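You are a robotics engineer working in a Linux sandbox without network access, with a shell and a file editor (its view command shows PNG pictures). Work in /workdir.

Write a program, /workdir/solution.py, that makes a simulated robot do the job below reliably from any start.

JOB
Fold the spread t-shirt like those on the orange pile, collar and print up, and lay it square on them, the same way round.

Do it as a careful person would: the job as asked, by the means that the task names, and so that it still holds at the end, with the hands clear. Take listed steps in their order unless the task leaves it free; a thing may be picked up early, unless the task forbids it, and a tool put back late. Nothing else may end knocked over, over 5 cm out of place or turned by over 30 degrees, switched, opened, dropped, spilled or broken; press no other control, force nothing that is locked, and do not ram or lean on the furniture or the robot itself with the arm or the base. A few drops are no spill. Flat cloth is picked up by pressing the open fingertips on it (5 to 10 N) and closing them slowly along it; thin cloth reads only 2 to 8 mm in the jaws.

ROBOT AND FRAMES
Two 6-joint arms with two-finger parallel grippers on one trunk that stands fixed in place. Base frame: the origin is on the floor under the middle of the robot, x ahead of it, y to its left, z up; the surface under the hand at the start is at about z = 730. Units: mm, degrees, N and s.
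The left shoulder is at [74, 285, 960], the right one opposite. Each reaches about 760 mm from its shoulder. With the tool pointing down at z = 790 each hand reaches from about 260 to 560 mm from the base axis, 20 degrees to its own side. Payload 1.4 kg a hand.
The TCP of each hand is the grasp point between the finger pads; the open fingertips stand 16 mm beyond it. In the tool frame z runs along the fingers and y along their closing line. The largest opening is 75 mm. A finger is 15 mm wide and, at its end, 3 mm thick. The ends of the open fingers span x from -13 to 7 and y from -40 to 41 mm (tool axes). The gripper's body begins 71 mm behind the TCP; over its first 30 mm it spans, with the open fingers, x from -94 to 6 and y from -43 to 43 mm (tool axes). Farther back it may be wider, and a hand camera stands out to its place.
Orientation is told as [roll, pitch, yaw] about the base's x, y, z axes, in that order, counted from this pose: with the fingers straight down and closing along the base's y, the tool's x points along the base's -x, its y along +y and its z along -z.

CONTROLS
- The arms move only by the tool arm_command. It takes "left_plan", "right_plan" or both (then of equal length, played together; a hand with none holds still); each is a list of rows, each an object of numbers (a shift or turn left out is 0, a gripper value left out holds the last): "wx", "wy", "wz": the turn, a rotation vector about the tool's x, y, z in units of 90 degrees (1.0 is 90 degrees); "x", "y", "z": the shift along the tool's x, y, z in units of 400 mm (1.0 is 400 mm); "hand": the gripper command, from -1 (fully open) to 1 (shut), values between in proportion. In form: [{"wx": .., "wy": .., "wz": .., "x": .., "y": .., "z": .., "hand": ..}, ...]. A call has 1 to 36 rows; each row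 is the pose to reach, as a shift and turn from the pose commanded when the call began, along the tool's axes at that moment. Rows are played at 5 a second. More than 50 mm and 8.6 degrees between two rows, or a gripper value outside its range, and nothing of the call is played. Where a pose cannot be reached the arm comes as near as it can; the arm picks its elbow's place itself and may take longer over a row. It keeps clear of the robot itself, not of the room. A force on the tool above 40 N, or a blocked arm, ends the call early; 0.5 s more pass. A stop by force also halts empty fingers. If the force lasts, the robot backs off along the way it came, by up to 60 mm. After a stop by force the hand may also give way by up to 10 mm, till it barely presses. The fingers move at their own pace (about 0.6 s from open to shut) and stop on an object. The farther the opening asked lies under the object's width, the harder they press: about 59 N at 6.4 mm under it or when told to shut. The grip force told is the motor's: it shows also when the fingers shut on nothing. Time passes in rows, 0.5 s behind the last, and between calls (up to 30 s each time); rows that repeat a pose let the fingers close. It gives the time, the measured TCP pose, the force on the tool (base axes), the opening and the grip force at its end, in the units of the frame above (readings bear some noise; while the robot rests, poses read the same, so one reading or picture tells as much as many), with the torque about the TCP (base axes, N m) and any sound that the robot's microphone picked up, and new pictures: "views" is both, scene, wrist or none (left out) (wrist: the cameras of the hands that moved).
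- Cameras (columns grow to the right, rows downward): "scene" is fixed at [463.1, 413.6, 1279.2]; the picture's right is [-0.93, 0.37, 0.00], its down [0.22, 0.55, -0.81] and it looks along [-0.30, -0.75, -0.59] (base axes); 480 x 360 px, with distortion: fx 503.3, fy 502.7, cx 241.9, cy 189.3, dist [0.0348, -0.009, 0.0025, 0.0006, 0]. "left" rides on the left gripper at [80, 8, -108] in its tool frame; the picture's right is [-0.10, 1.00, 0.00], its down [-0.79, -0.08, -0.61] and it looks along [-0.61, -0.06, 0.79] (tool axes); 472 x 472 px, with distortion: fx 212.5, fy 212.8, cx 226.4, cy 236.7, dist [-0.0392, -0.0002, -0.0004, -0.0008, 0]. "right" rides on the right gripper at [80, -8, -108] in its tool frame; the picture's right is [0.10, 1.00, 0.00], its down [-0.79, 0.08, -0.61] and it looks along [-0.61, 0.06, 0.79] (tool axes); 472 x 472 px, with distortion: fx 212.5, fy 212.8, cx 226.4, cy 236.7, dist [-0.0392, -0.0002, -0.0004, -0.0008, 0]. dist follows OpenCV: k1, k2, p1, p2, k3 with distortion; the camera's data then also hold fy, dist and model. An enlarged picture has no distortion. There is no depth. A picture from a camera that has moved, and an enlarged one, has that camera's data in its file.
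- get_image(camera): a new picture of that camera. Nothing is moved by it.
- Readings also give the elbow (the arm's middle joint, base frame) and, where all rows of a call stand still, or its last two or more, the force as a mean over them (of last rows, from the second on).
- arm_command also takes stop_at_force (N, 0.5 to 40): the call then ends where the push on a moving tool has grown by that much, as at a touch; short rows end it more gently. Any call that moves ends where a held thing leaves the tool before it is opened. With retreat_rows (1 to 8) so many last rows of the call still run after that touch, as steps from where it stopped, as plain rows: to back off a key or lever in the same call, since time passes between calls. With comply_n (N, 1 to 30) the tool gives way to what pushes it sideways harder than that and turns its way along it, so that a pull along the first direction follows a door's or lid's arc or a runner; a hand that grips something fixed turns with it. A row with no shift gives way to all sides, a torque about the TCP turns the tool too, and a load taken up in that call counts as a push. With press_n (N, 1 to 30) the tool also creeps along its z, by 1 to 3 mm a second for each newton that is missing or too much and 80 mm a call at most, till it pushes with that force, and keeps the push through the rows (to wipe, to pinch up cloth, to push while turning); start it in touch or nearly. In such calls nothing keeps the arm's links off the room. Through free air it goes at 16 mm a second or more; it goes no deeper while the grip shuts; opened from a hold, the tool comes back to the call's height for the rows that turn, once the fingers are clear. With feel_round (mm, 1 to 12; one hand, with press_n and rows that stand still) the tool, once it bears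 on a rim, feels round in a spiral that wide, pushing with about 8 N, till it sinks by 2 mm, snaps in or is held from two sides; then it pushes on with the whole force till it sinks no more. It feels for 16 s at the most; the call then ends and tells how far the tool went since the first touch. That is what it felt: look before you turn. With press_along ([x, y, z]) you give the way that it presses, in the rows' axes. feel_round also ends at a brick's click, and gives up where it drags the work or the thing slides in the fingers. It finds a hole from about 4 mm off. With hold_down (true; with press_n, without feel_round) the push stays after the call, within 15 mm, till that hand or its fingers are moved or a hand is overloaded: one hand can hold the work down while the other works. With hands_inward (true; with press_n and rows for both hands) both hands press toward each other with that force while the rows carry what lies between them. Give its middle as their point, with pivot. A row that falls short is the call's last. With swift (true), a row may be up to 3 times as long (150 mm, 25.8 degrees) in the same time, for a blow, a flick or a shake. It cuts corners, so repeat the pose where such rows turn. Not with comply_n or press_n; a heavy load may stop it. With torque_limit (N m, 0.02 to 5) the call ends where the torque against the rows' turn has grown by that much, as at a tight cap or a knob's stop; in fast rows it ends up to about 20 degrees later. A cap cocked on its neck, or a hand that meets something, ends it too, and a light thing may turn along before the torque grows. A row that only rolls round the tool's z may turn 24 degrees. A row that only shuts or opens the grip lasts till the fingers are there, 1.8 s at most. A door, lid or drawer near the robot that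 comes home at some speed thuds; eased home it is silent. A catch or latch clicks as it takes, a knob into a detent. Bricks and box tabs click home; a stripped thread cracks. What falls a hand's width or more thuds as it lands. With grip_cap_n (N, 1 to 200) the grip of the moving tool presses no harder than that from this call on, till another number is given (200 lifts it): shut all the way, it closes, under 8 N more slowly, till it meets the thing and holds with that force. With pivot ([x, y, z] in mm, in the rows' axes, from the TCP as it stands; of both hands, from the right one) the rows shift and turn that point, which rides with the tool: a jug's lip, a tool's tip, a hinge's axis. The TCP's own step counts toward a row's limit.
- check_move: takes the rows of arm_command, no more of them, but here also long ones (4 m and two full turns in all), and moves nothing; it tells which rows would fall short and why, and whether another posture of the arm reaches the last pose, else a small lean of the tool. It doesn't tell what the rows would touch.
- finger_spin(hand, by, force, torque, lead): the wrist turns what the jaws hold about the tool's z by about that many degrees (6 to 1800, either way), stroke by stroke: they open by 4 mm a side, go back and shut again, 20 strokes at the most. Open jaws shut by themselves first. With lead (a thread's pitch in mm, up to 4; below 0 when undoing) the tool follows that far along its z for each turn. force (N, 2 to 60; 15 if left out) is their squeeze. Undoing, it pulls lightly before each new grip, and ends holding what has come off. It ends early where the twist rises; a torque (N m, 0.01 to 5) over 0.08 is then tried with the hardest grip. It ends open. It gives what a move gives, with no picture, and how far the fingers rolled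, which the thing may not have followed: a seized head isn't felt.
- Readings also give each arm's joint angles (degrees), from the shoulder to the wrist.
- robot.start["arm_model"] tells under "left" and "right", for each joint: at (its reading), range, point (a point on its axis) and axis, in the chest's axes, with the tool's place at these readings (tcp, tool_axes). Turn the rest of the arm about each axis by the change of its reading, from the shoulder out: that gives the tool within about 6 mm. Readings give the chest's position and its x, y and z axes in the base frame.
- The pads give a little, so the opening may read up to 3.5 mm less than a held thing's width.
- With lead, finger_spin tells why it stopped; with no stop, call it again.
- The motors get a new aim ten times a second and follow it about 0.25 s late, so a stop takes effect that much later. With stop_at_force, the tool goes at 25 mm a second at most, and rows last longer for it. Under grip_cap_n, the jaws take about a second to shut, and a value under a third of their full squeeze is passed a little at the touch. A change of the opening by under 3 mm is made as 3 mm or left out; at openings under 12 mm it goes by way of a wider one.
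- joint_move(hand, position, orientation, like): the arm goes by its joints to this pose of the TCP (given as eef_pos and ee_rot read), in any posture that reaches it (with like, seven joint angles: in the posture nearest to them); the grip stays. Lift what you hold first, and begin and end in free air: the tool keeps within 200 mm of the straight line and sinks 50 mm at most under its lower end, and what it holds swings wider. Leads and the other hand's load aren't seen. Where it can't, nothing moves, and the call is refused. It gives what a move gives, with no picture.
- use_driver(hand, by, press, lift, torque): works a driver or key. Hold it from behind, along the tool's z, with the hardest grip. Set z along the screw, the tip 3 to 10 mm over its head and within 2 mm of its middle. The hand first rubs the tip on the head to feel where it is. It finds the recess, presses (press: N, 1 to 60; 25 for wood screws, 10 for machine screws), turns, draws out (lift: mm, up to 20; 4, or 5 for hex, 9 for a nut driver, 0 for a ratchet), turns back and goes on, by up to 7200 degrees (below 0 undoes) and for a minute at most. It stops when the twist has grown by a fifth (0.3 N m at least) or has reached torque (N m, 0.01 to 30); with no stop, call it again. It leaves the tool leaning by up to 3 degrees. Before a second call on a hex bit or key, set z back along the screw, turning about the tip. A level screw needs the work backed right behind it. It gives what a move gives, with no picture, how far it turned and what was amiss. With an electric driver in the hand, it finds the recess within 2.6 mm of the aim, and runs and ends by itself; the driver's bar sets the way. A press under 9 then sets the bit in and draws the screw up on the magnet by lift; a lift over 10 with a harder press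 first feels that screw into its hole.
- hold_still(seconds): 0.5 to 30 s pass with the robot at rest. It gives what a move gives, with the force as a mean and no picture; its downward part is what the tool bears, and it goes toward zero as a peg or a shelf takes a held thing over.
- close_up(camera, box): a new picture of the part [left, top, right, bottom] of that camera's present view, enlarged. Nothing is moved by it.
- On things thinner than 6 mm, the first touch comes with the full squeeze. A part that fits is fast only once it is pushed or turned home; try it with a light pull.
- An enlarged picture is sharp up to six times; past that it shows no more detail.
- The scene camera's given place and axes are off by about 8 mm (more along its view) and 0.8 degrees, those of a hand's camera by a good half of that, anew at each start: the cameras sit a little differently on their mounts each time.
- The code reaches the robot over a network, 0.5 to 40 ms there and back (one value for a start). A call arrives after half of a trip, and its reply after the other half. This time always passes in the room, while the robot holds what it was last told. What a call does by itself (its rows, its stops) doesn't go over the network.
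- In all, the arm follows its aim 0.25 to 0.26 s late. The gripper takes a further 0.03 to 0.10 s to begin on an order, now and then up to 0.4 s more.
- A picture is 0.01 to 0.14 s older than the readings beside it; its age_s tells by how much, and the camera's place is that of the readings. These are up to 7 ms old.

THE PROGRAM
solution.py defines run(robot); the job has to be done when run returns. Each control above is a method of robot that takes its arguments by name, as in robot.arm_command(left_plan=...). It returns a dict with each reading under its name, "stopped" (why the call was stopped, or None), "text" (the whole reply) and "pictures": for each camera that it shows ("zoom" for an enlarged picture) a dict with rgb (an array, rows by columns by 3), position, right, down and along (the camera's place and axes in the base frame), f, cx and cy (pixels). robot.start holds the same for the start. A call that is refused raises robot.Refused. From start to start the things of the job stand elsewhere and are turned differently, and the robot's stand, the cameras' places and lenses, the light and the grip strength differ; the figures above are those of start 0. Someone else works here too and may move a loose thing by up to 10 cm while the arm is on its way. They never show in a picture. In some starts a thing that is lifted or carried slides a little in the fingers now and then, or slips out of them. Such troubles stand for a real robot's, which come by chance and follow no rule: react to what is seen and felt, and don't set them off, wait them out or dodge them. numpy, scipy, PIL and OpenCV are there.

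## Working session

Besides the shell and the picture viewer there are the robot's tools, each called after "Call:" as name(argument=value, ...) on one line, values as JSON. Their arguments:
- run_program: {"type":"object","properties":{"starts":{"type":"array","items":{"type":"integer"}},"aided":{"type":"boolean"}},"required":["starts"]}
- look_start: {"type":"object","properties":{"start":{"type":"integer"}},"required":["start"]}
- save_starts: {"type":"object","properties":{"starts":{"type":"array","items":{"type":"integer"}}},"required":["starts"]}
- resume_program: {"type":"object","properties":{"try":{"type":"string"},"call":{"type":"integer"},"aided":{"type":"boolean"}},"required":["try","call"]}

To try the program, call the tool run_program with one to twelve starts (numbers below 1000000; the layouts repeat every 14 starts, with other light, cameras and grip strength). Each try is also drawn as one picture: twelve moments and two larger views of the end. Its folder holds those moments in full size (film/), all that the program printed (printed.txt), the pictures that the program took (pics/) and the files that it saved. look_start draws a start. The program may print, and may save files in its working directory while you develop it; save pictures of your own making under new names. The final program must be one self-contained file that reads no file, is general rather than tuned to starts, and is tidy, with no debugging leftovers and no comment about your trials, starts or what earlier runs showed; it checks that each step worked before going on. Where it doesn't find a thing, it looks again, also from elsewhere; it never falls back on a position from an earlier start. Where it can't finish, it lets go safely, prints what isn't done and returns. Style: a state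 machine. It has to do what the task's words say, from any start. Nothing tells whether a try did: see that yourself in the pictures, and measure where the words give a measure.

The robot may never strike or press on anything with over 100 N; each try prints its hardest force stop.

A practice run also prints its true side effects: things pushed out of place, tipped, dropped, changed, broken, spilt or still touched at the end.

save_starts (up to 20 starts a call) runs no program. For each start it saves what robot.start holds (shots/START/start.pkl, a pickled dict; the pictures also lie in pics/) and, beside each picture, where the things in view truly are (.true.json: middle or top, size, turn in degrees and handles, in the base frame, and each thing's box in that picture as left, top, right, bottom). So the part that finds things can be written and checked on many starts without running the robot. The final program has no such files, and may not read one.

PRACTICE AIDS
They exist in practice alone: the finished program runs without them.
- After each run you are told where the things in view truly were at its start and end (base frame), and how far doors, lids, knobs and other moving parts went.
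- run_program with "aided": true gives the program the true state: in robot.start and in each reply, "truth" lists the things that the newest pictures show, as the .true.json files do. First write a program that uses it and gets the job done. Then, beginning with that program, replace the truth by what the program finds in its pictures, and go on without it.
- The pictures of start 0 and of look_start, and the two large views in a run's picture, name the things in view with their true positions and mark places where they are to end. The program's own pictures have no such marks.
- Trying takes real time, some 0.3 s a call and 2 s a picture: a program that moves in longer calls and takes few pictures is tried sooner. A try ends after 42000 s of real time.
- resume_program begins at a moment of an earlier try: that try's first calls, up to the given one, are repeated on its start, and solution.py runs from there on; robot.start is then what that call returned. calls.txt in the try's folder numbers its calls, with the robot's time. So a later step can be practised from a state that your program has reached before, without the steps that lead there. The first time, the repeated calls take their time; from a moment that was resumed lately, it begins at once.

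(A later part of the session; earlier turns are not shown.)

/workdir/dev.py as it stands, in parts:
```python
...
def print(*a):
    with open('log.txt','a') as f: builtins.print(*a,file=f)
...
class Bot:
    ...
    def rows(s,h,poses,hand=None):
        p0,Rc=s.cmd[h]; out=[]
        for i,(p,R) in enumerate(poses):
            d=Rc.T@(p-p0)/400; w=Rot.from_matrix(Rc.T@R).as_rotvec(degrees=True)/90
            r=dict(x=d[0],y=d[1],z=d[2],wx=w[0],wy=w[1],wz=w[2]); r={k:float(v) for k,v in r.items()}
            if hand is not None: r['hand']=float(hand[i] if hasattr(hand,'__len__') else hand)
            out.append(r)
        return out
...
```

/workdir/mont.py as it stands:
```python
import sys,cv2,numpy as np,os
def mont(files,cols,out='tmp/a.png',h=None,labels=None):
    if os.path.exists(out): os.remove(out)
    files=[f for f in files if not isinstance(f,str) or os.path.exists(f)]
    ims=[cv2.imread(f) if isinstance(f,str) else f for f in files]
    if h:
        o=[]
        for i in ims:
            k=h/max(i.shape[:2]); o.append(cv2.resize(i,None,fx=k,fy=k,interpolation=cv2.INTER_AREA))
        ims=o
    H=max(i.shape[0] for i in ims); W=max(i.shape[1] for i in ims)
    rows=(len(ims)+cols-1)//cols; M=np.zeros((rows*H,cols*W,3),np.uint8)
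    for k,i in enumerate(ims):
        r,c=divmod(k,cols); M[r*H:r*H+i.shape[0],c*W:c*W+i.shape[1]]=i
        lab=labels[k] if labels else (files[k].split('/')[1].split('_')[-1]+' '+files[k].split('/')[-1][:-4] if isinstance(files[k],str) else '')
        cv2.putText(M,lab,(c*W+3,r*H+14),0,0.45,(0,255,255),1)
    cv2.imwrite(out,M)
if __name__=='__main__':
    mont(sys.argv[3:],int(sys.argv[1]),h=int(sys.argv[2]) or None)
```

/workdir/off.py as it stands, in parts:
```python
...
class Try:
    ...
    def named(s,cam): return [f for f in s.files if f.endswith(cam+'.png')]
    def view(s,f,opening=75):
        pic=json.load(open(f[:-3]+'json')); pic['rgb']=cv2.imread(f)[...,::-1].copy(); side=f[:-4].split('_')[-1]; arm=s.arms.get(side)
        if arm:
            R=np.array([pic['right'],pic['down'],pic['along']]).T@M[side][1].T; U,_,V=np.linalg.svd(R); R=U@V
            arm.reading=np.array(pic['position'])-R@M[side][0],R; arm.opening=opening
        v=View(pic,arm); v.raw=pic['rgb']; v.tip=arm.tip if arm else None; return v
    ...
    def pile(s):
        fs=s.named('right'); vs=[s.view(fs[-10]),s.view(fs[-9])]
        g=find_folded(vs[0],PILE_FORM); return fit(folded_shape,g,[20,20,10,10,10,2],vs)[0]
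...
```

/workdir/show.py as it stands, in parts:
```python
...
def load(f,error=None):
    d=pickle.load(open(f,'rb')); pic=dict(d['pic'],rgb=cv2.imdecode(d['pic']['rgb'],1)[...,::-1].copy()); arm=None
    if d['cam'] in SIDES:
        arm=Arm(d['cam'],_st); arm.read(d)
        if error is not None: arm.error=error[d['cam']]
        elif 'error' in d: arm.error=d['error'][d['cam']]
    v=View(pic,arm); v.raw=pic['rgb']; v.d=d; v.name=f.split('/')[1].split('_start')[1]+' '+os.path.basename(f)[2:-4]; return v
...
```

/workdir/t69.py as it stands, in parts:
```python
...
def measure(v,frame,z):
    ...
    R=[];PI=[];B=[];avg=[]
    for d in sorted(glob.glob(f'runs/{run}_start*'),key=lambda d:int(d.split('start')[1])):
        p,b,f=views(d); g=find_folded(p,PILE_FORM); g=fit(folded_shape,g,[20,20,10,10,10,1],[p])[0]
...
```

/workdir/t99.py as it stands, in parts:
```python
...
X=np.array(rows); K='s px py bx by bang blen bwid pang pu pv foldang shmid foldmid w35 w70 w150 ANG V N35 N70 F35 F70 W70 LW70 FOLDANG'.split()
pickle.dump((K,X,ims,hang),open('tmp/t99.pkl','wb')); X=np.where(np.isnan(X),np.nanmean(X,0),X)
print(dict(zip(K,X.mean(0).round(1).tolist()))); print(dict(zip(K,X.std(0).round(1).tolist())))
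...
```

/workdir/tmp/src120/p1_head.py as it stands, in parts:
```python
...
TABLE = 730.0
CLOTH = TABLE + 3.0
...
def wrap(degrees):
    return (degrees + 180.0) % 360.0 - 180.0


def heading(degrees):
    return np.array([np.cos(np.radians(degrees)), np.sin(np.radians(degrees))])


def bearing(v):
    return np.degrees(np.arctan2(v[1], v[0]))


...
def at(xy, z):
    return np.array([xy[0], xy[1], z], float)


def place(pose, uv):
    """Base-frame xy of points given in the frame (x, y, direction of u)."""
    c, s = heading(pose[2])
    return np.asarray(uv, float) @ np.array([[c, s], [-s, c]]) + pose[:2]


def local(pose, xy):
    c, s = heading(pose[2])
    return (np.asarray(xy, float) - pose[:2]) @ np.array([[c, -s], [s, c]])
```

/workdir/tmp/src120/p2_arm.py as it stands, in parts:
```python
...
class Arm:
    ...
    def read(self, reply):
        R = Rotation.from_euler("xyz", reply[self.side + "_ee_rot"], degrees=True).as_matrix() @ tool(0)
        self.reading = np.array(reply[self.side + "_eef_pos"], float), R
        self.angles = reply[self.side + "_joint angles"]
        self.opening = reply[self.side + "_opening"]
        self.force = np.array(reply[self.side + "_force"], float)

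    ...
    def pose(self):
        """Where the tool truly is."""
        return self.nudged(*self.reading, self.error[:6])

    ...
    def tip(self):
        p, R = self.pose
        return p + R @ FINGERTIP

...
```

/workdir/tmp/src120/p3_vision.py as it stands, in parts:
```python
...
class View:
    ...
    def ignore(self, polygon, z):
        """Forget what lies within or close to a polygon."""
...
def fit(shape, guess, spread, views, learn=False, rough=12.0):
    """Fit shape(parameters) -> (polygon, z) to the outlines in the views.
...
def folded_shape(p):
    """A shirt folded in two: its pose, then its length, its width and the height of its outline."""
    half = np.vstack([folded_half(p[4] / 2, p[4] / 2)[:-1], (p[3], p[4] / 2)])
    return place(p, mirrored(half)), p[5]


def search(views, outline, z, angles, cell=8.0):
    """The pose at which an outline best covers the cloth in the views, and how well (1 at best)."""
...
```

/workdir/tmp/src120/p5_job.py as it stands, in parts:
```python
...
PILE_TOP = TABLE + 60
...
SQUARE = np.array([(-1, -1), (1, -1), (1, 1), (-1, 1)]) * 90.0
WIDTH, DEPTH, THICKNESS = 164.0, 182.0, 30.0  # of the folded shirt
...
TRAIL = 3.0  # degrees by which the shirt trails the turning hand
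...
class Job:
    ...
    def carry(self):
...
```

View /workdir/tmp/a1.png

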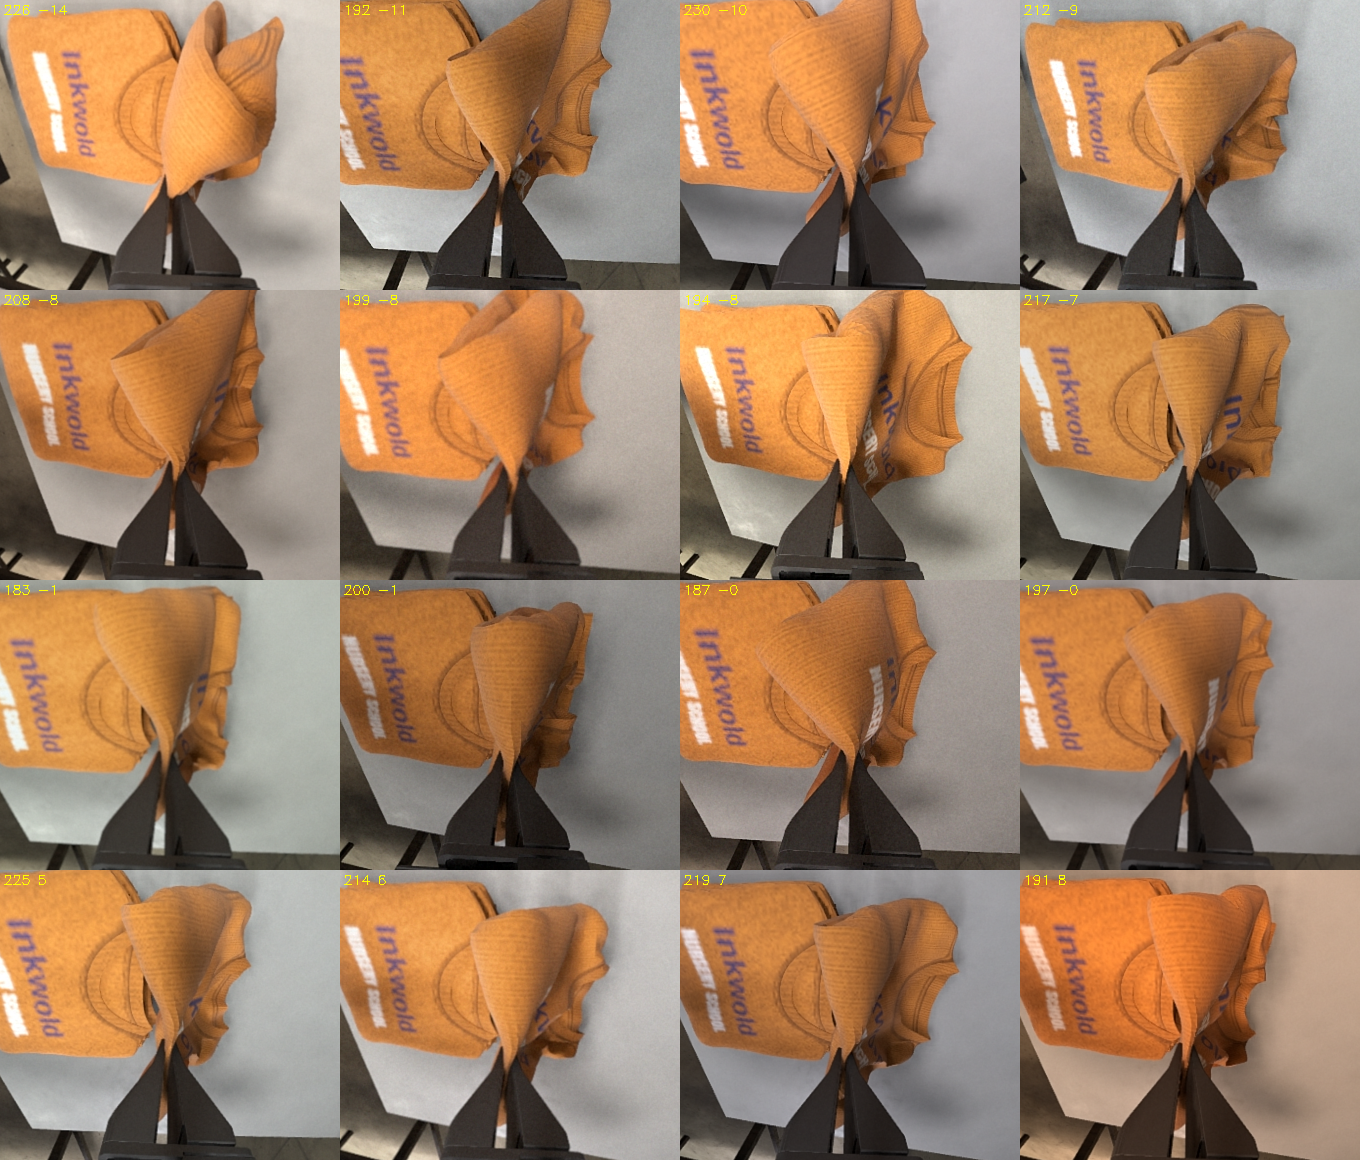

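View /workdir/tmp/a.png

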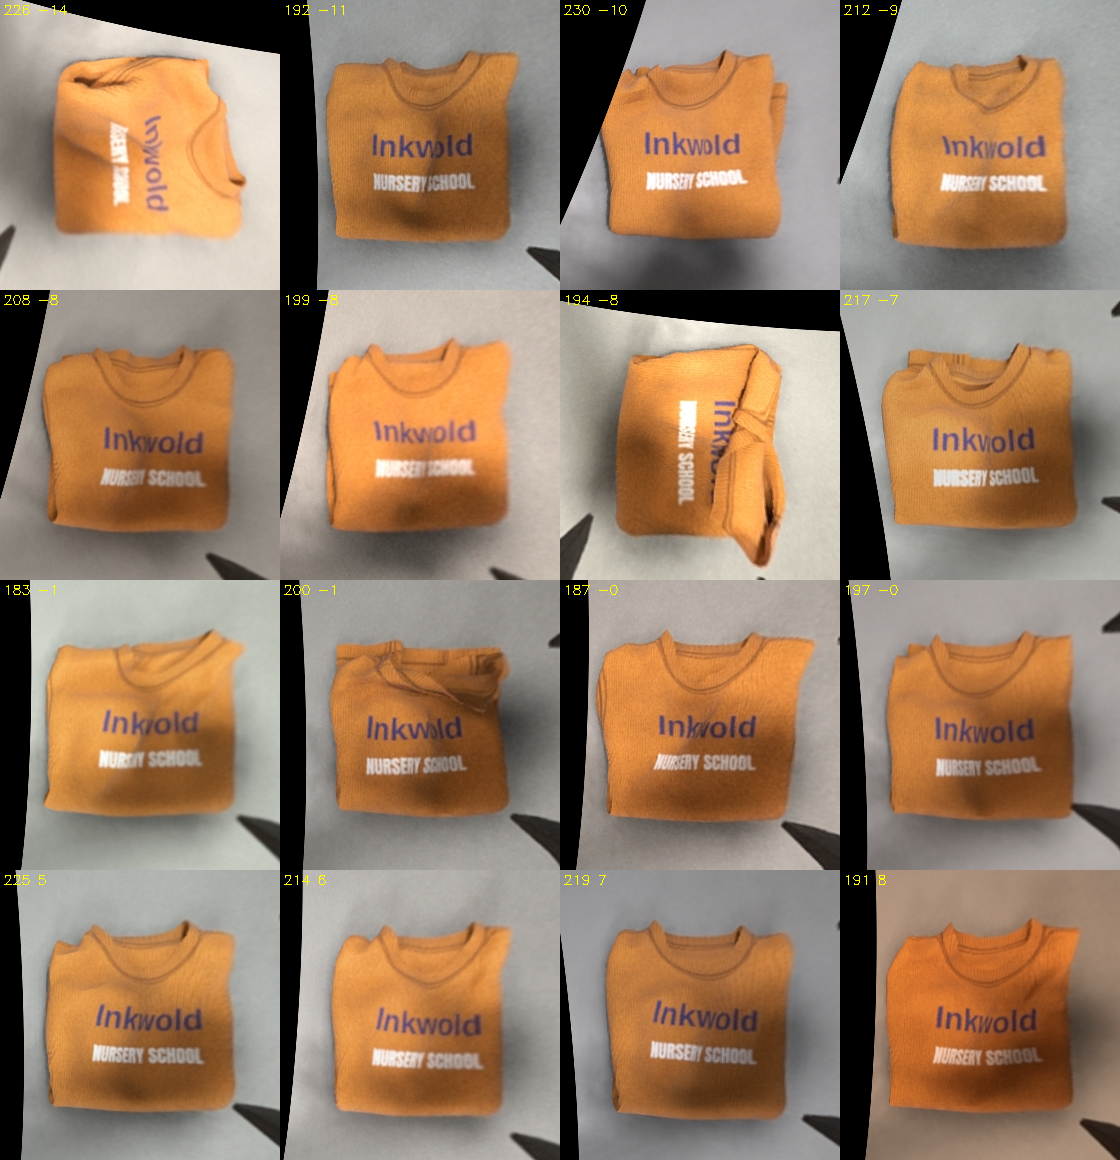

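```bash
cd /workdir && cat > t100.py <<'EOF'
import warnings; warnings.simplefilter('ignore')
from off import *
from t69 import views,measure
K0,X0,_,_=pickle.load(open('tmp/t99.pkl','rb')); rows=[]; store=[]
for run in ('071','072','093','118','120'):
  for d in sorted(glob.glob(f'runs/{run}_start*')):
    s=int(d.split('start')[1])
    if s in (213,227): continue
    t=Try(run,s); fs=t.named('right'); pile=t.pile(); vs=[t.view(fs[-8]),t.view(fs[-7])]
    for v in vs:
        for z in (TABLE,PILE_TOP): v.ignore(place(pile,(pile[3]/2,0))+SQUARE,z)
    form=[DEPTH,WIDTH+4,CLOTH+12]; g=np.r_[search(vs,*folded_shape(np.r_[0,0,0,form]),range(-114,-64,6))[0],form]
    sh=fit(folded_shape,g,[20,20,5,12,8,1],vs,rough=20.0)[0]
    v=t.view(fs[-8]); b,im=measure(v,sh[:3],752)
    hv=t.view(fs[-6]); bite_tip=local(sh,hv.tip[:2]); R=hv.arm.pose[1]; fold=at(heading(sh[2]+90),0); f0=R.T@fold
    h=t.view(fs[-5],4); Rh=h.arm.pose[1]; fh=Rh@f0; bank=np.degrees(np.arcsin(fh[2])); fyaw=wrap(bearing(fh)-pile[2]-90); tip=local(pile,h.tip[:2])
    x0=X0[X0[:,0]==s][0]
    rows.append([s,pile[0],pile[1],sh[0],sh[1],wrap(sh[2]+90),sh[3],sh[4],b[0],b[2],b[-1]-b[-3],b[6]+b[10],bite_tip[1],np.degrees(np.arcsin(R[2,0])),bank,fyaw,tip[1],h.tip[2],*[x0[K0.index(k)] for k in ('ANG','V','N35','N70','F35','F70','W70','FOLDANG')]])
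X=np.array(rows); K='s px py bx by bang blen bwid pang pv foldang foldmid bitev bitetilt bank fyaw tipv tipz ANG V N35 N70 F35 F70 W70 FOLDANG'.split()
pickle.dump((K,X),open('tmp/t100.pkl','wb')); X=np.where(np.isnan(X),np.nanmean(X,0),X)
np.set_printoptions(precision=0); print(K); print(X[np.argsort(X[:,K.index('ANG')])].round().astype(int))
for y in K[18:]:
    print(y,{k:round(float(np.corrcoef(X[:,i],X[:,K.index(y)])[0,1]),2) for i,k in enumerate(K[:18]) if abs(np.corrcoef(X[:,i],X[:,K.index(y)])[0,1])>.22})
EOF
time python t100.py
```

```text
['s', 'px', 'py', 'bx', 'by', 'bang', 'blen', 'bwid', 'pang', 'pv', 'foldang', 'foldmid', 'bitev', 'bitetilt', 'bank', 'fyaw', 'tipv', 'tipz', 'ANG', 'V', 'N35', 'N70', 'F35', 'F70', 'W70', 'FOLDANG']
[[ 226  399 -326 ...   76  177  -13]
 [ 192  465 -513 ...   75  178   -7]
 [ 230  497 -326 ...   82  185  -20]
 ...
 [ 214  399 -487 ...   86  170    0]
 [ 219  407 -468 ...   96  182    9]
 [ 191  407 -466 ...  100  194    9]]
ANG {'py': -0.23, 'by': -0.27, 'bang': -0.48, 'pang': 0.31, 'pv': -0.58, 'bitetilt': 0.62, 'bank': 0.58, 'fyaw': 0.52}
V {'s': 0.37, 'py': 0.28, 'pang': -0.49, 'pv': 0.27, 'tipv': 0.49}
N35 {'bx': -0.26, 'foldmid': 0.33}
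N70 {'bang': -0.44, 'bwid': -0.37, 'foldmid': 0.22, 'bitetilt': 0.4, 'bank': 0.35, 'fyaw': 0.26}
F35 {'by': -0.24, 'bang': -0.43, 'bwid': 0.23, 'pang': 0.24, 'pv': -0.52, 'bitetilt': 0.53, 'bank': 0.42, 'fyaw': 0.4}
F70 {'px': 0.26, 'by': -0.28, 'bang': -0.39, 'bwid': 0.25, 'pv': -0.38, 'bitetilt': 0.48, 'bank': 0.39, 'fyaw': 0.34}
W70 {'px': 0.4, 'py': 0.26, 'blen': -0.23, 'bwid': 0.63, 'pv': -0.25}
FOLDANG {'by': -0.52, 'bang': -0.45, 'pv': -0.4, 'bitetilt': 0.59, 'bank': 0.52, 'fyaw': 0.42}
real	0m16.659s
user	0m16.670s
sys	0m0.232s
```

```bash
cd /workdir && python - <<'EOF'
import pickle,numpy as np,sys
K,X=pickle.load(open('tmp/t100.pkl','rb')); X=np.where(np.isnan(X),np.nanmean(X,0),X)
print(' '.join('%5s'%k[:5] for k in K))
for r in X[np.argsort(X[:,K.index('ANG')])]: print(' '.join('%5.0f'%x for x in r))
def reg(y,ks):
    A=np.c_[np.ones(len(X)),X[:,[K.index(k) for k in ks]]]; t=X[:,K.index(y)]; c=np.linalg.lstsq(A,t,rcond=None)[0]; res=t-A@c
    se=np.sqrt(np.diag(np.linalg.inv(A.T@A))*res.var()); print(y,'sd %.1f -> %.1f'%(t.std(),res.std()),{k:'%.2f±%.2f'%(a,b) for k,a,b in zip(['1']+ks,c,se)})
for y in ('ANG','N70','F70','F35','V'):
    reg(y,['bitetilt','pv']); reg(y,['bank','pv','pang','bang','bitetilt'])
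EOF
```

```text
    s    px    py    bx    by  bang  blen  bwid  pang    pv folda foldm bitev bitet  bank  fyaw  tipv  tipz   ANG     V   N35   N70   F35   F70   W70 FOLDA
  226   399  -326   480   138    19   187   177    -3    17     2    -2    -3   -12   -15    -7    12   870   -14     7   -84  -101    73    76   177   -13
  192   465  -513   468   129     4   191   180    -1    -2     1     1    -2     1     7    -2     4   864   -11    -3  -103  -103    70    75   178    -7
  230   497  -326   406   181    30   187   176    -3    -9     1   -15    -3   -13   -16    -5     9   854   -10    -7   -79  -103    82    82   185   -20
  212   400  -325   436   145    27   198   175     0    11     0    -5    -3   -13   -16    -6    11   867    -9     4  -104  -101    70    73   174    -2
  208   400  -422   473   131    21   191   182     0   -13     3    -5    -1   -11   -15    -5    11   868    -8     0  -107  -108    74    76   184    -5
  199   502  -330   480   138    20   192   182    -2    -3    -6    -7    -2   -13   -16    -4     9   864    -8    -8   -97  -103    72    76   179   -13
  194   400  -423   460   119    16   174   185     4    -8     0    -3    -4    -3    -5    -1     6   867    -8     5  -101  -104    80    83   187    -2
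  217   417  -365   466   120    -3   186   185    -0   -17     4    -7     0     0     1    -2    12   866    -7     6   -95   -99    85    86   185    -2
  198   399  -330   492   137     8   191   175     1   -23    -1    -5    -2    -2    -3    -2     8   866    -6     4   -88   -91    87    88   179    -4
  188   493  -327   443   120    17   192   184    -2    -1   -22    -1     0    -5    -5    -3     5   863    -6    10   -80  -103    93    95   198    -2
  190   459  -424   474   113     6   189   181    -3   -29    -1    -2    -2     1     3    -1     5   865    -5    -9   -94  -106    85    85   191    -7
  231   415  -366   488   125     7   186   179    -1   -11     3    -7     1    -1    -0    -4    12   867    -5    12   -87   -89    91    93   182    -1
  210   394  -532   479   136    15   192   178    -2   -23     0    -7    -4    -7    -6    -2    10   866    -5     2   -93   -98    80    79   177    -7
  175   416  -363   486   118     1   184   180    -0   -20     6   -13    -2     1     0    -1     7   866    -4     1   -90   -93    86    84   177    -6
  201   505  -382   492   125     9   189   183    -1   -30   -12    -4    -1    -4    -3    -3     9   863    -3     2   -89   -97    92    88   185    -1
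  178   471  -509   497   109    -0   176   186     4    -9     6   -19    -1     1     6    -1     7   865    -3    -7  -102  -104    88    86   190    -1
  184   399  -326   475   125     4   188   177    -0    -9    -1    -4    -4     1     1    -1     7   867    -3    -4   -92   -97    85    86   183    -1
  180   400  -423   466   124     4   185   176     1   -26     1     6    -3     0     1    -1     6   867    -3    -8   -71   -91    84    83   174    -4
  204   454  -427   445   121     7   193   183    -3   -25     4     0     1     1     3    -1     7   865    -2    -3   -95  -100    86    87   187    -2
  207   455  -373   438   136     9   186   195     4   -25   -24     4    -2     1     1    -1     8   866    -2    10   -64   -93    97    96   189     0
  206   466  -511   487   127     9   191   186    -1    -0   -35     4    -2    -2     3    -2     7   863    -2    -6   -92   -94    78    79   173    -7
  218   452  -428   473   132    12   194   176     2     4    -1     1    -3    -4    -2    -2    10   866    -1     4   -90   -93    87    87   180    -3
  173   507  -383   479   125     7   190   170    -0   -16     6   -13     1     0     2    -1     6   866    -1    -4   -89   -90    89    86   176     4
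  209   409  -464   503   142     7   202   177     4   -18   -18    -4     0    -5    -3    -4    11   866    -1     3   -88   -91    91    89   180    -2
  183   504  -373   475   114     9   184   188    -3   -19     0   -20    -0    -1     0    -3     6   865    -1     2   -93   -97    90    90   187    -2
  200   393  -483   457   121     5   184   169    -2   -15     3     1     1    -0     2    -2     6   865    -1    -1   -75   -88    88    85   173     7
  187   503  -380   466   128    10   192   189    -0   -13     2    -4    -1     0     2    -2     7   865    -0     1   -93  -103    98    93   196     2
  197   505  -376   453   123     4   188   184    -5   -28     4   -26     0     1     2    -2     8   866    -0    -4   -89  -100    93    91   191     3
  189   412  -367   472   131     5   188   187     2   -24     2     5    -4     1     0    -1     6   865    -0     6   -88   -93    99    99   192    -2
  196   399  -530   503   135     2   198   180    11   -25     9    -8    -1     1     4    -1     8   863    -0    -1   -97   -98    88    87   185    -2
  177   405  -463   443   124    10   188   189    -3   -21     2     1    -1     1     2    -1     7   866     0   -10   -92   -98    85    84   182     0
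  224   400  -530   489   124     2   191   178     4   -24    -3    -3    -1     0     5    -3    11   871     0     2  -101   -97    80    80   177    -2
  179   449  -376   488   131     1   194   177     2   -17     4   -40    -1     1     1    -1     7   867     0    -0   -95  -101    80    80   181     5
  222   404  -427   460   126    11   182   173     2   -10     5    -1    -4    -1    -0    -3    12   868     0     2   -82   -90    96    92   182     0
  195   406  -465   468   121     3   186   181     4   -24     5   -12    -1     0     2    -1     6   866     1    -1   -81   -95    92    86   181     2
  186   397  -484   420   117     2   193   162    -4    -5    -2    -4    -1     0     2    -2     5   866     1    -2   -87   -85    90    87   172     2
  181   409  -464   478   117     3   190   161    -1   -20     1    -6    -2     1     3    -1     7   865     1    -7   -77   -84    86    84   168     0
  205   407  -466   474   120     4   188   179     3   -23     2    -2     0     1     2    -1     8   867     1    -1   -91   -94    91    90   184     6
  211   504  -371   500   117     3   192   180     2   -30     5   -19    -4     1     2    -1     9   864     1    -3   -95   -94    92    88   182     5
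  215   501  -383   460   122    13   185   184    -1   -27     6    -2     0    -3    -1    -3    11   864     1     6   -77   -96    97    96   192     6
  221   457  -368   481   118     8   188   179     2   -21     2    -5    -3     1     0    -2    11   873     1     4   -76   -91    94    91   182     9
  174   495  -326   460   127    10   188   176    -0   -28     0    -4    -3     1     1    -1     5   863     1    -0   -85   -87    89    90   177     7
  182   401  -530   444   130    14   184   185     2   -22     4    -2    -2    -1     2    -3     4   863     1   -10  -100  -100    91    85   185    -1
  203   412  -364   473   124     4   188   193     3   -18     4   -18    -1     1     1    -1     9   867     2     8   -86   -89   101    97   186    -1
  228   394  -485   448   117    -1   180   173     0   -17    -1     6     1     0     2    -3    10   858     2     4   -70   -80   110   108   188    11
  223   404  -464   492   123    -3   190   186     3   -20     3   -16    -2    -0     2    -3    12   869     2     8   -90   -92   101    88   180     1
  176   454  -426   463   137     4   198   177    -2   -18    -3     0    -3     1     3    -1     7   865     2     6   -82   -84    88    87   171    -1
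  216   497  -327   470   125    10   192   173     0   -27   -16    -8    -1    -1    -1    -2    11   863     3    -4   -94   -96    95    92   188    12
  202   500  -326   509   132     2   192   191    -3   -22    -4     0    -1     1     1    -1     8   863     4     3   -85   -87   105   105   192     5
  220   459  -512   503   122    -1   191   182     2   -14    -1   -18    -3     1     7    -3    10   867     4     2   -90   -93    83    98   191     6
  172   392  -487   449   118    11   191   176    -6   -18    -1    -2    -4     1     3    -1     5   866     4     2   -87   -98    86    84   182     7
  185   494  -339   421   107     6   183   176    -5    -7     1     5     0     0     1    -1     7   864     4     2   -83   -85    97   108   193    15
  229   507  -376   465   116    12   189   181    -0   -21     6     0    -6    -0     0    -2    12   862     4    -3   -89   -94    94    91   185     8
  193   448  -373   493   128     2   194   189     4   -31   -45   -33    -1     1     1    -0     6   867     5     2   -98   -94   104    97   191     2
  225   503  -373   491   119     6   190   186     1   -22     3     0    -4     1     2    -2    12   866     5    12   -81   -83   103   106   189    12
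  214   399  -487   481   148    10   194   170     2   -22   -15    -5    -2    -4    -3    -3     9   866     6    -1   -83   -84    90    86   170     0
  219   407  -468   505   136     1   198   178     3   -20   -37    -4    -3     1     2    -1     8   867     7     1   -85   -86   102    96   182     9
  191   407  -466   450   134     8   190   182    82   -42     2     0    -3     1     2    -1     4   867     8   -26   -77   -94   103   100   194     9
ANG sd 4.6 -> 3.3 {'1': '-2.92±1.07', 'bitetilt': '0.52±0.14', 'pv': '-0.15±0.05'}
ANG sd 4.6 -> 3.3 {'1': '-3.11±1.45', 'bank': '0.12±0.27', 'pv': '-0.13±0.05', 'pang': '0.06±0.04', 'bang': '0.06±0.12', 'bitetilt': '0.45±0.40'}
N70 sd 6.5 -> 5.9 {'1': '-93.26±1.89', 'bitetilt': '0.71±0.24', 'pv': '0.01±0.09'}
N70 sd 6.5 -> 5.7 {'1': '-89.79±2.52', 'bank': '-0.68±0.48', 'pv': '0.03±0.09', 'pang': '-0.00±0.07', 'bang': '-0.40±0.21', 'bitetilt': '1.05±0.69'}
F70 sd 7.9 -> 6.8 {'1': '87.57±2.18', 'bitetilt': '0.81±0.28', 'pv': '-0.13±0.10'}
F70 sd 7.9 -> 6.6 {'1': '90.88±2.92', 'bank': '-1.03±0.55', 'pv': '-0.06±0.11', 'pang': '0.08±0.08', 'bang': '-0.11±0.24', 'bitetilt': '2.09±0.80'}
F35 sd 8.8 -> 7.1 {'1': '85.69±2.26', 'bitetilt': '0.80±0.29', 'pv': '-0.28±0.10'}
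F35 sd 8.8 -> 6.8 {'1': '89.65±3.01', 'bank': '-1.21±0.57', 'pv': '-0.21±0.11', 'pang': '0.08±0.09', 'bang': '-0.16±0.25', 'bitetilt': '2.25±0.83'}
V sd 6.4 -> 6.1 {'1': '4.18±1.95', 'bitetilt': '0.23±0.25', 'pv': '0.21±0.09'}
V sd 6.4 -> 5.2 {'1': '6.59±2.30', 'bank': '-1.05±0.44', 'pv': '0.14±0.08', 'pang': '-0.24±0.07', 'bang': '-0.31±0.19', 'bitetilt': '1.16±0.63'}
```

```bash
cd /workdir
cat > t101.py <<'EOF'
# truth of neck and hem around the release of the halving (aided runs)
import glob,re,sys,numpy as np
np.set_printoptions(precision=0,suppress=True,linewidth=220)
for run in sys.argv[1:]:
  for d in sorted(glob.glob(f'runs/{run}_start*')):
    L=open(d+'/log.txt').read(); a=L.rindex('> hem'); b=L.index('== carry',a); c=L.index('> located',b)
    def T(s): return [np.array(re.findall(r'-?\d+',l),float) for l in s.split('\n') if l.startswith('      T')]
    before=T(L[:a])[-1]; mid=T(L[a:b]); after=(T(L[a:c]))[-1]
    if not mid: continue
    rel=mid[0]; sh=np.array(re.findall(r'-?\d+\.?\d*',L[c:].split('\n')[0]),float); hem=np.array(re.findall(r'-?\d+\.?\d*',L[a:].split('\n')[0]),float)[:3]
    g=np.array(re.findall(r'-?\d+\.?\d*',L[L.rindex('> grips'):].split('\n')[0]),float)
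    H=lambda t:t[7:11].reshape(2,2).mean(0); A=lambda t:(np.degrees(np.arctan2(*(t[9:11]-t[7:9])[::-1]))+90)%180-90
    print(d[5:],'grips',g[[0,1,4,5]],'hem seen-true',hem[:2]-H(before),'hem landing',H(rel)-H(before),'hem release',H(after)-H(rel),'neck release',after[4:6]-rel[4:6],'neck-hem before',rel[4:6]-H(rel),'after',after[4:6]-H(after),'ang %.0f -> %.0f'%(hem[2]-90,sh[2]+90))
EOF
python t101.py 107 070
```

```text
107_start196 grips [ 34.  52.  52. -41.] hem seen-true [11. -7.] hem landing [4. 0.] hem release [7. 0.] neck release [ 9. 82.] neck-hem before [ -2. -42.] after [-0. 40.] ang 1 -> 9
107_start197 grips [ 36.  64.  37. -55.] hem seen-true [7. 8.] hem landing [4. 6.] hem release [2. 0.] neck release [-10.  39.] neck-hem before [ 12. -37.] after [0. 2.] ang 5 -> 8
107_start198 grips [ 38.  58.  37. -57.] hem seen-true [ 9. -2.] hem landing [5. 6.] hem release [0. 2.] neck release [-12.  63.] neck-hem before [  9. -50.] after [-4. 12.] ang -3 -> -1
107_start199 grips [ 37.  58.  40. -50.] hem seen-true [24.  8.] hem landing [-2.  3.] hem release [-9.  4.] neck release [-30.  75.] neck-hem before [ 32. -42.] after [12. 30.] ang 8 -> 19
107_start200 grips [ 39.  42.  52. -44.] hem seen-true [5. 3.] hem landing [3. 7.] hem release [7. 1.] neck release [-10.  54.] neck-hem before [  3. -37.] after [-14.  16.] ang -0 -> 2
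107_start201 grips [ 38.  64.  35. -52.] hem seen-true [17.  6.] hem landing [2. 4.] hem release [-2.  2.] neck release [-11.  78.] neck-hem before [ 11. -39.] after [ 2. 38.] ang -4 -> 6
107_start202 grips [ 34.  48.  36. -61.] hem seen-true [ 0. -3.] hem landing [-1.  0.] hem release [2. 0.] neck release [-10.  46.] neck-hem before [  4. -30.] after [-8. 16.] ang 2 -> 7
107_start203 grips [ 37.  69.  36. -56.] hem seen-true [13. -2.] hem landing [0. 2.] hem release [0. 2.] neck release [-11.  57.] neck-hem before [ 17. -60.] after [ 6. -5.] ang 5 -> 10
107_start204 grips [ 36.  63.  34. -49.] hem seen-true [16. -2.] hem landing [2. 2.] hem release [1. 0.] neck release [-9. 61.] neck-hem before [ 12. -50.] after [ 2. 11.] ang 1 -> 8
107_start205 grips [ 36.  64.  43. -58.] hem seen-true [-3. 12.] hem landing [0. 8.] hem release [0. 8.] neck release [-19.  44.] neck-hem before [ 15. -34.] after [-4.  2.] ang 9 -> 24
107_start206 grips [ 37.  59.  41. -67.] hem seen-true [-1. 11.] hem landing [5. 4.] hem release [-2.  4.] neck release [-17.  41.] neck-hem before [  6. -31.] after [-9.  6.] ang 3 -> 12
107_start207 grips [ 39.  58.  35. -58.] hem seen-true [-2.  2.] hem landing [2. 0.] hem release [4. 2.] neck release [-12.  62.] neck-hem before [ -2. -46.] after [-18.  14.] ang 2 -> 1
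070_start148 grips [ 40.  43.  37. -69.] hem seen-true [ 7. -1.] hem landing [ 0. -1.] hem release [-0.  1.] neck release [-3. 50.] neck-hem before [  2. -44.] after [0. 5.] ang 2 -> 6
070_start149 grips [ 38.  67.  37. -61.] hem seen-true [-8.  8.] hem landing [ 0. -2.] hem release [-0.  4.] neck release [-11.  80.] neck-hem before [ -2. -56.] after [-12.  20.] ang 3 -> 12
070_start150 grips [ 35.  66.  41. -66.] hem seen-true [4. 3.] hem landing [4. 6.] hem release [1. 0.] neck release [ 5. 51.] neck-hem before [ -4. -62.] after [ -0. -12.] ang -4 -> -5
070_start151 grips [ 36.  46.  36. -59.] hem seen-true [10.  8.] hem landing [4. 0.] hem release [-4.  3.] neck release [-8. 72.] neck-hem before [  2. -58.] after [-2. 12.] ang -3 -> 1
070_start153 grips [ 38.  59.  41. -65.] hem seen-true [ 2. 15.] hem landing [0. 1.] hem release [-1.  6.] neck release [21. 62.] neck-hem before [  1. -48.] after [23.  8.] ang -6 -> -0
070_start155 grips [ 54.  40.  36. -63.] hem seen-true [12. -5.] hem landing [ 1. -0.] hem release [-1.  4.] neck release [-10.  41.] neck-hem before [ 21. -40.] after [12. -2.] ang -1 -> 4
070_start156 grips [ 42.  55.  37. -55.] hem seen-true [3. 5.] hem landing [0. 0.] hem release [3. 2.] neck release [-12.  35.] neck-hem before [ 12. -42.] after [-4. -9.] ang 3 -> 11
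070_start157 grips [ 40.  49.  35. -61.] hem seen-true [17.  2.] hem landing [-4. -0.] hem release [0. 2.] neck release [-14.  55.] neck-hem before [ 18. -46.] after [4. 6.] ang 8 -> 12
070_start158 grips [ 33.  52.  37. -62.] hem seen-true [-4. -5.] hem landing [-2.  0.] hem release [-1.  4.] neck release [ 3. 44.] neck-hem before [  0. -36.] after [4. 4.] ang 2 -> 8
070_start161 grips [ 36.  68.  38. -53.] hem seen-true [-1. -2.] hem landing [0. 1.] hem release [1. 1.] neck release [-5. 26.] neck-hem before [  6. -44.] after [  0. -19.] ang 1 -> 7
070_start166 grips [ 34.  55.  34. -54.] hem seen-true [ 12. -10.] hem landing [-2. -1.] hem release [-4.  2.] neck release [-2. 37.] neck-hem before [ 17. -44.] after [19. -9.] ang 2 -> 6
070_start168 grips [ 36.  40.  39. -68.] hem seen-true [11. -4.] hem landing [2. 8.] hem release [0. 0.] neck release [-9. 50.] neck-hem before [  1. -56.] after [-8. -6.] ang 10 -> 7
```

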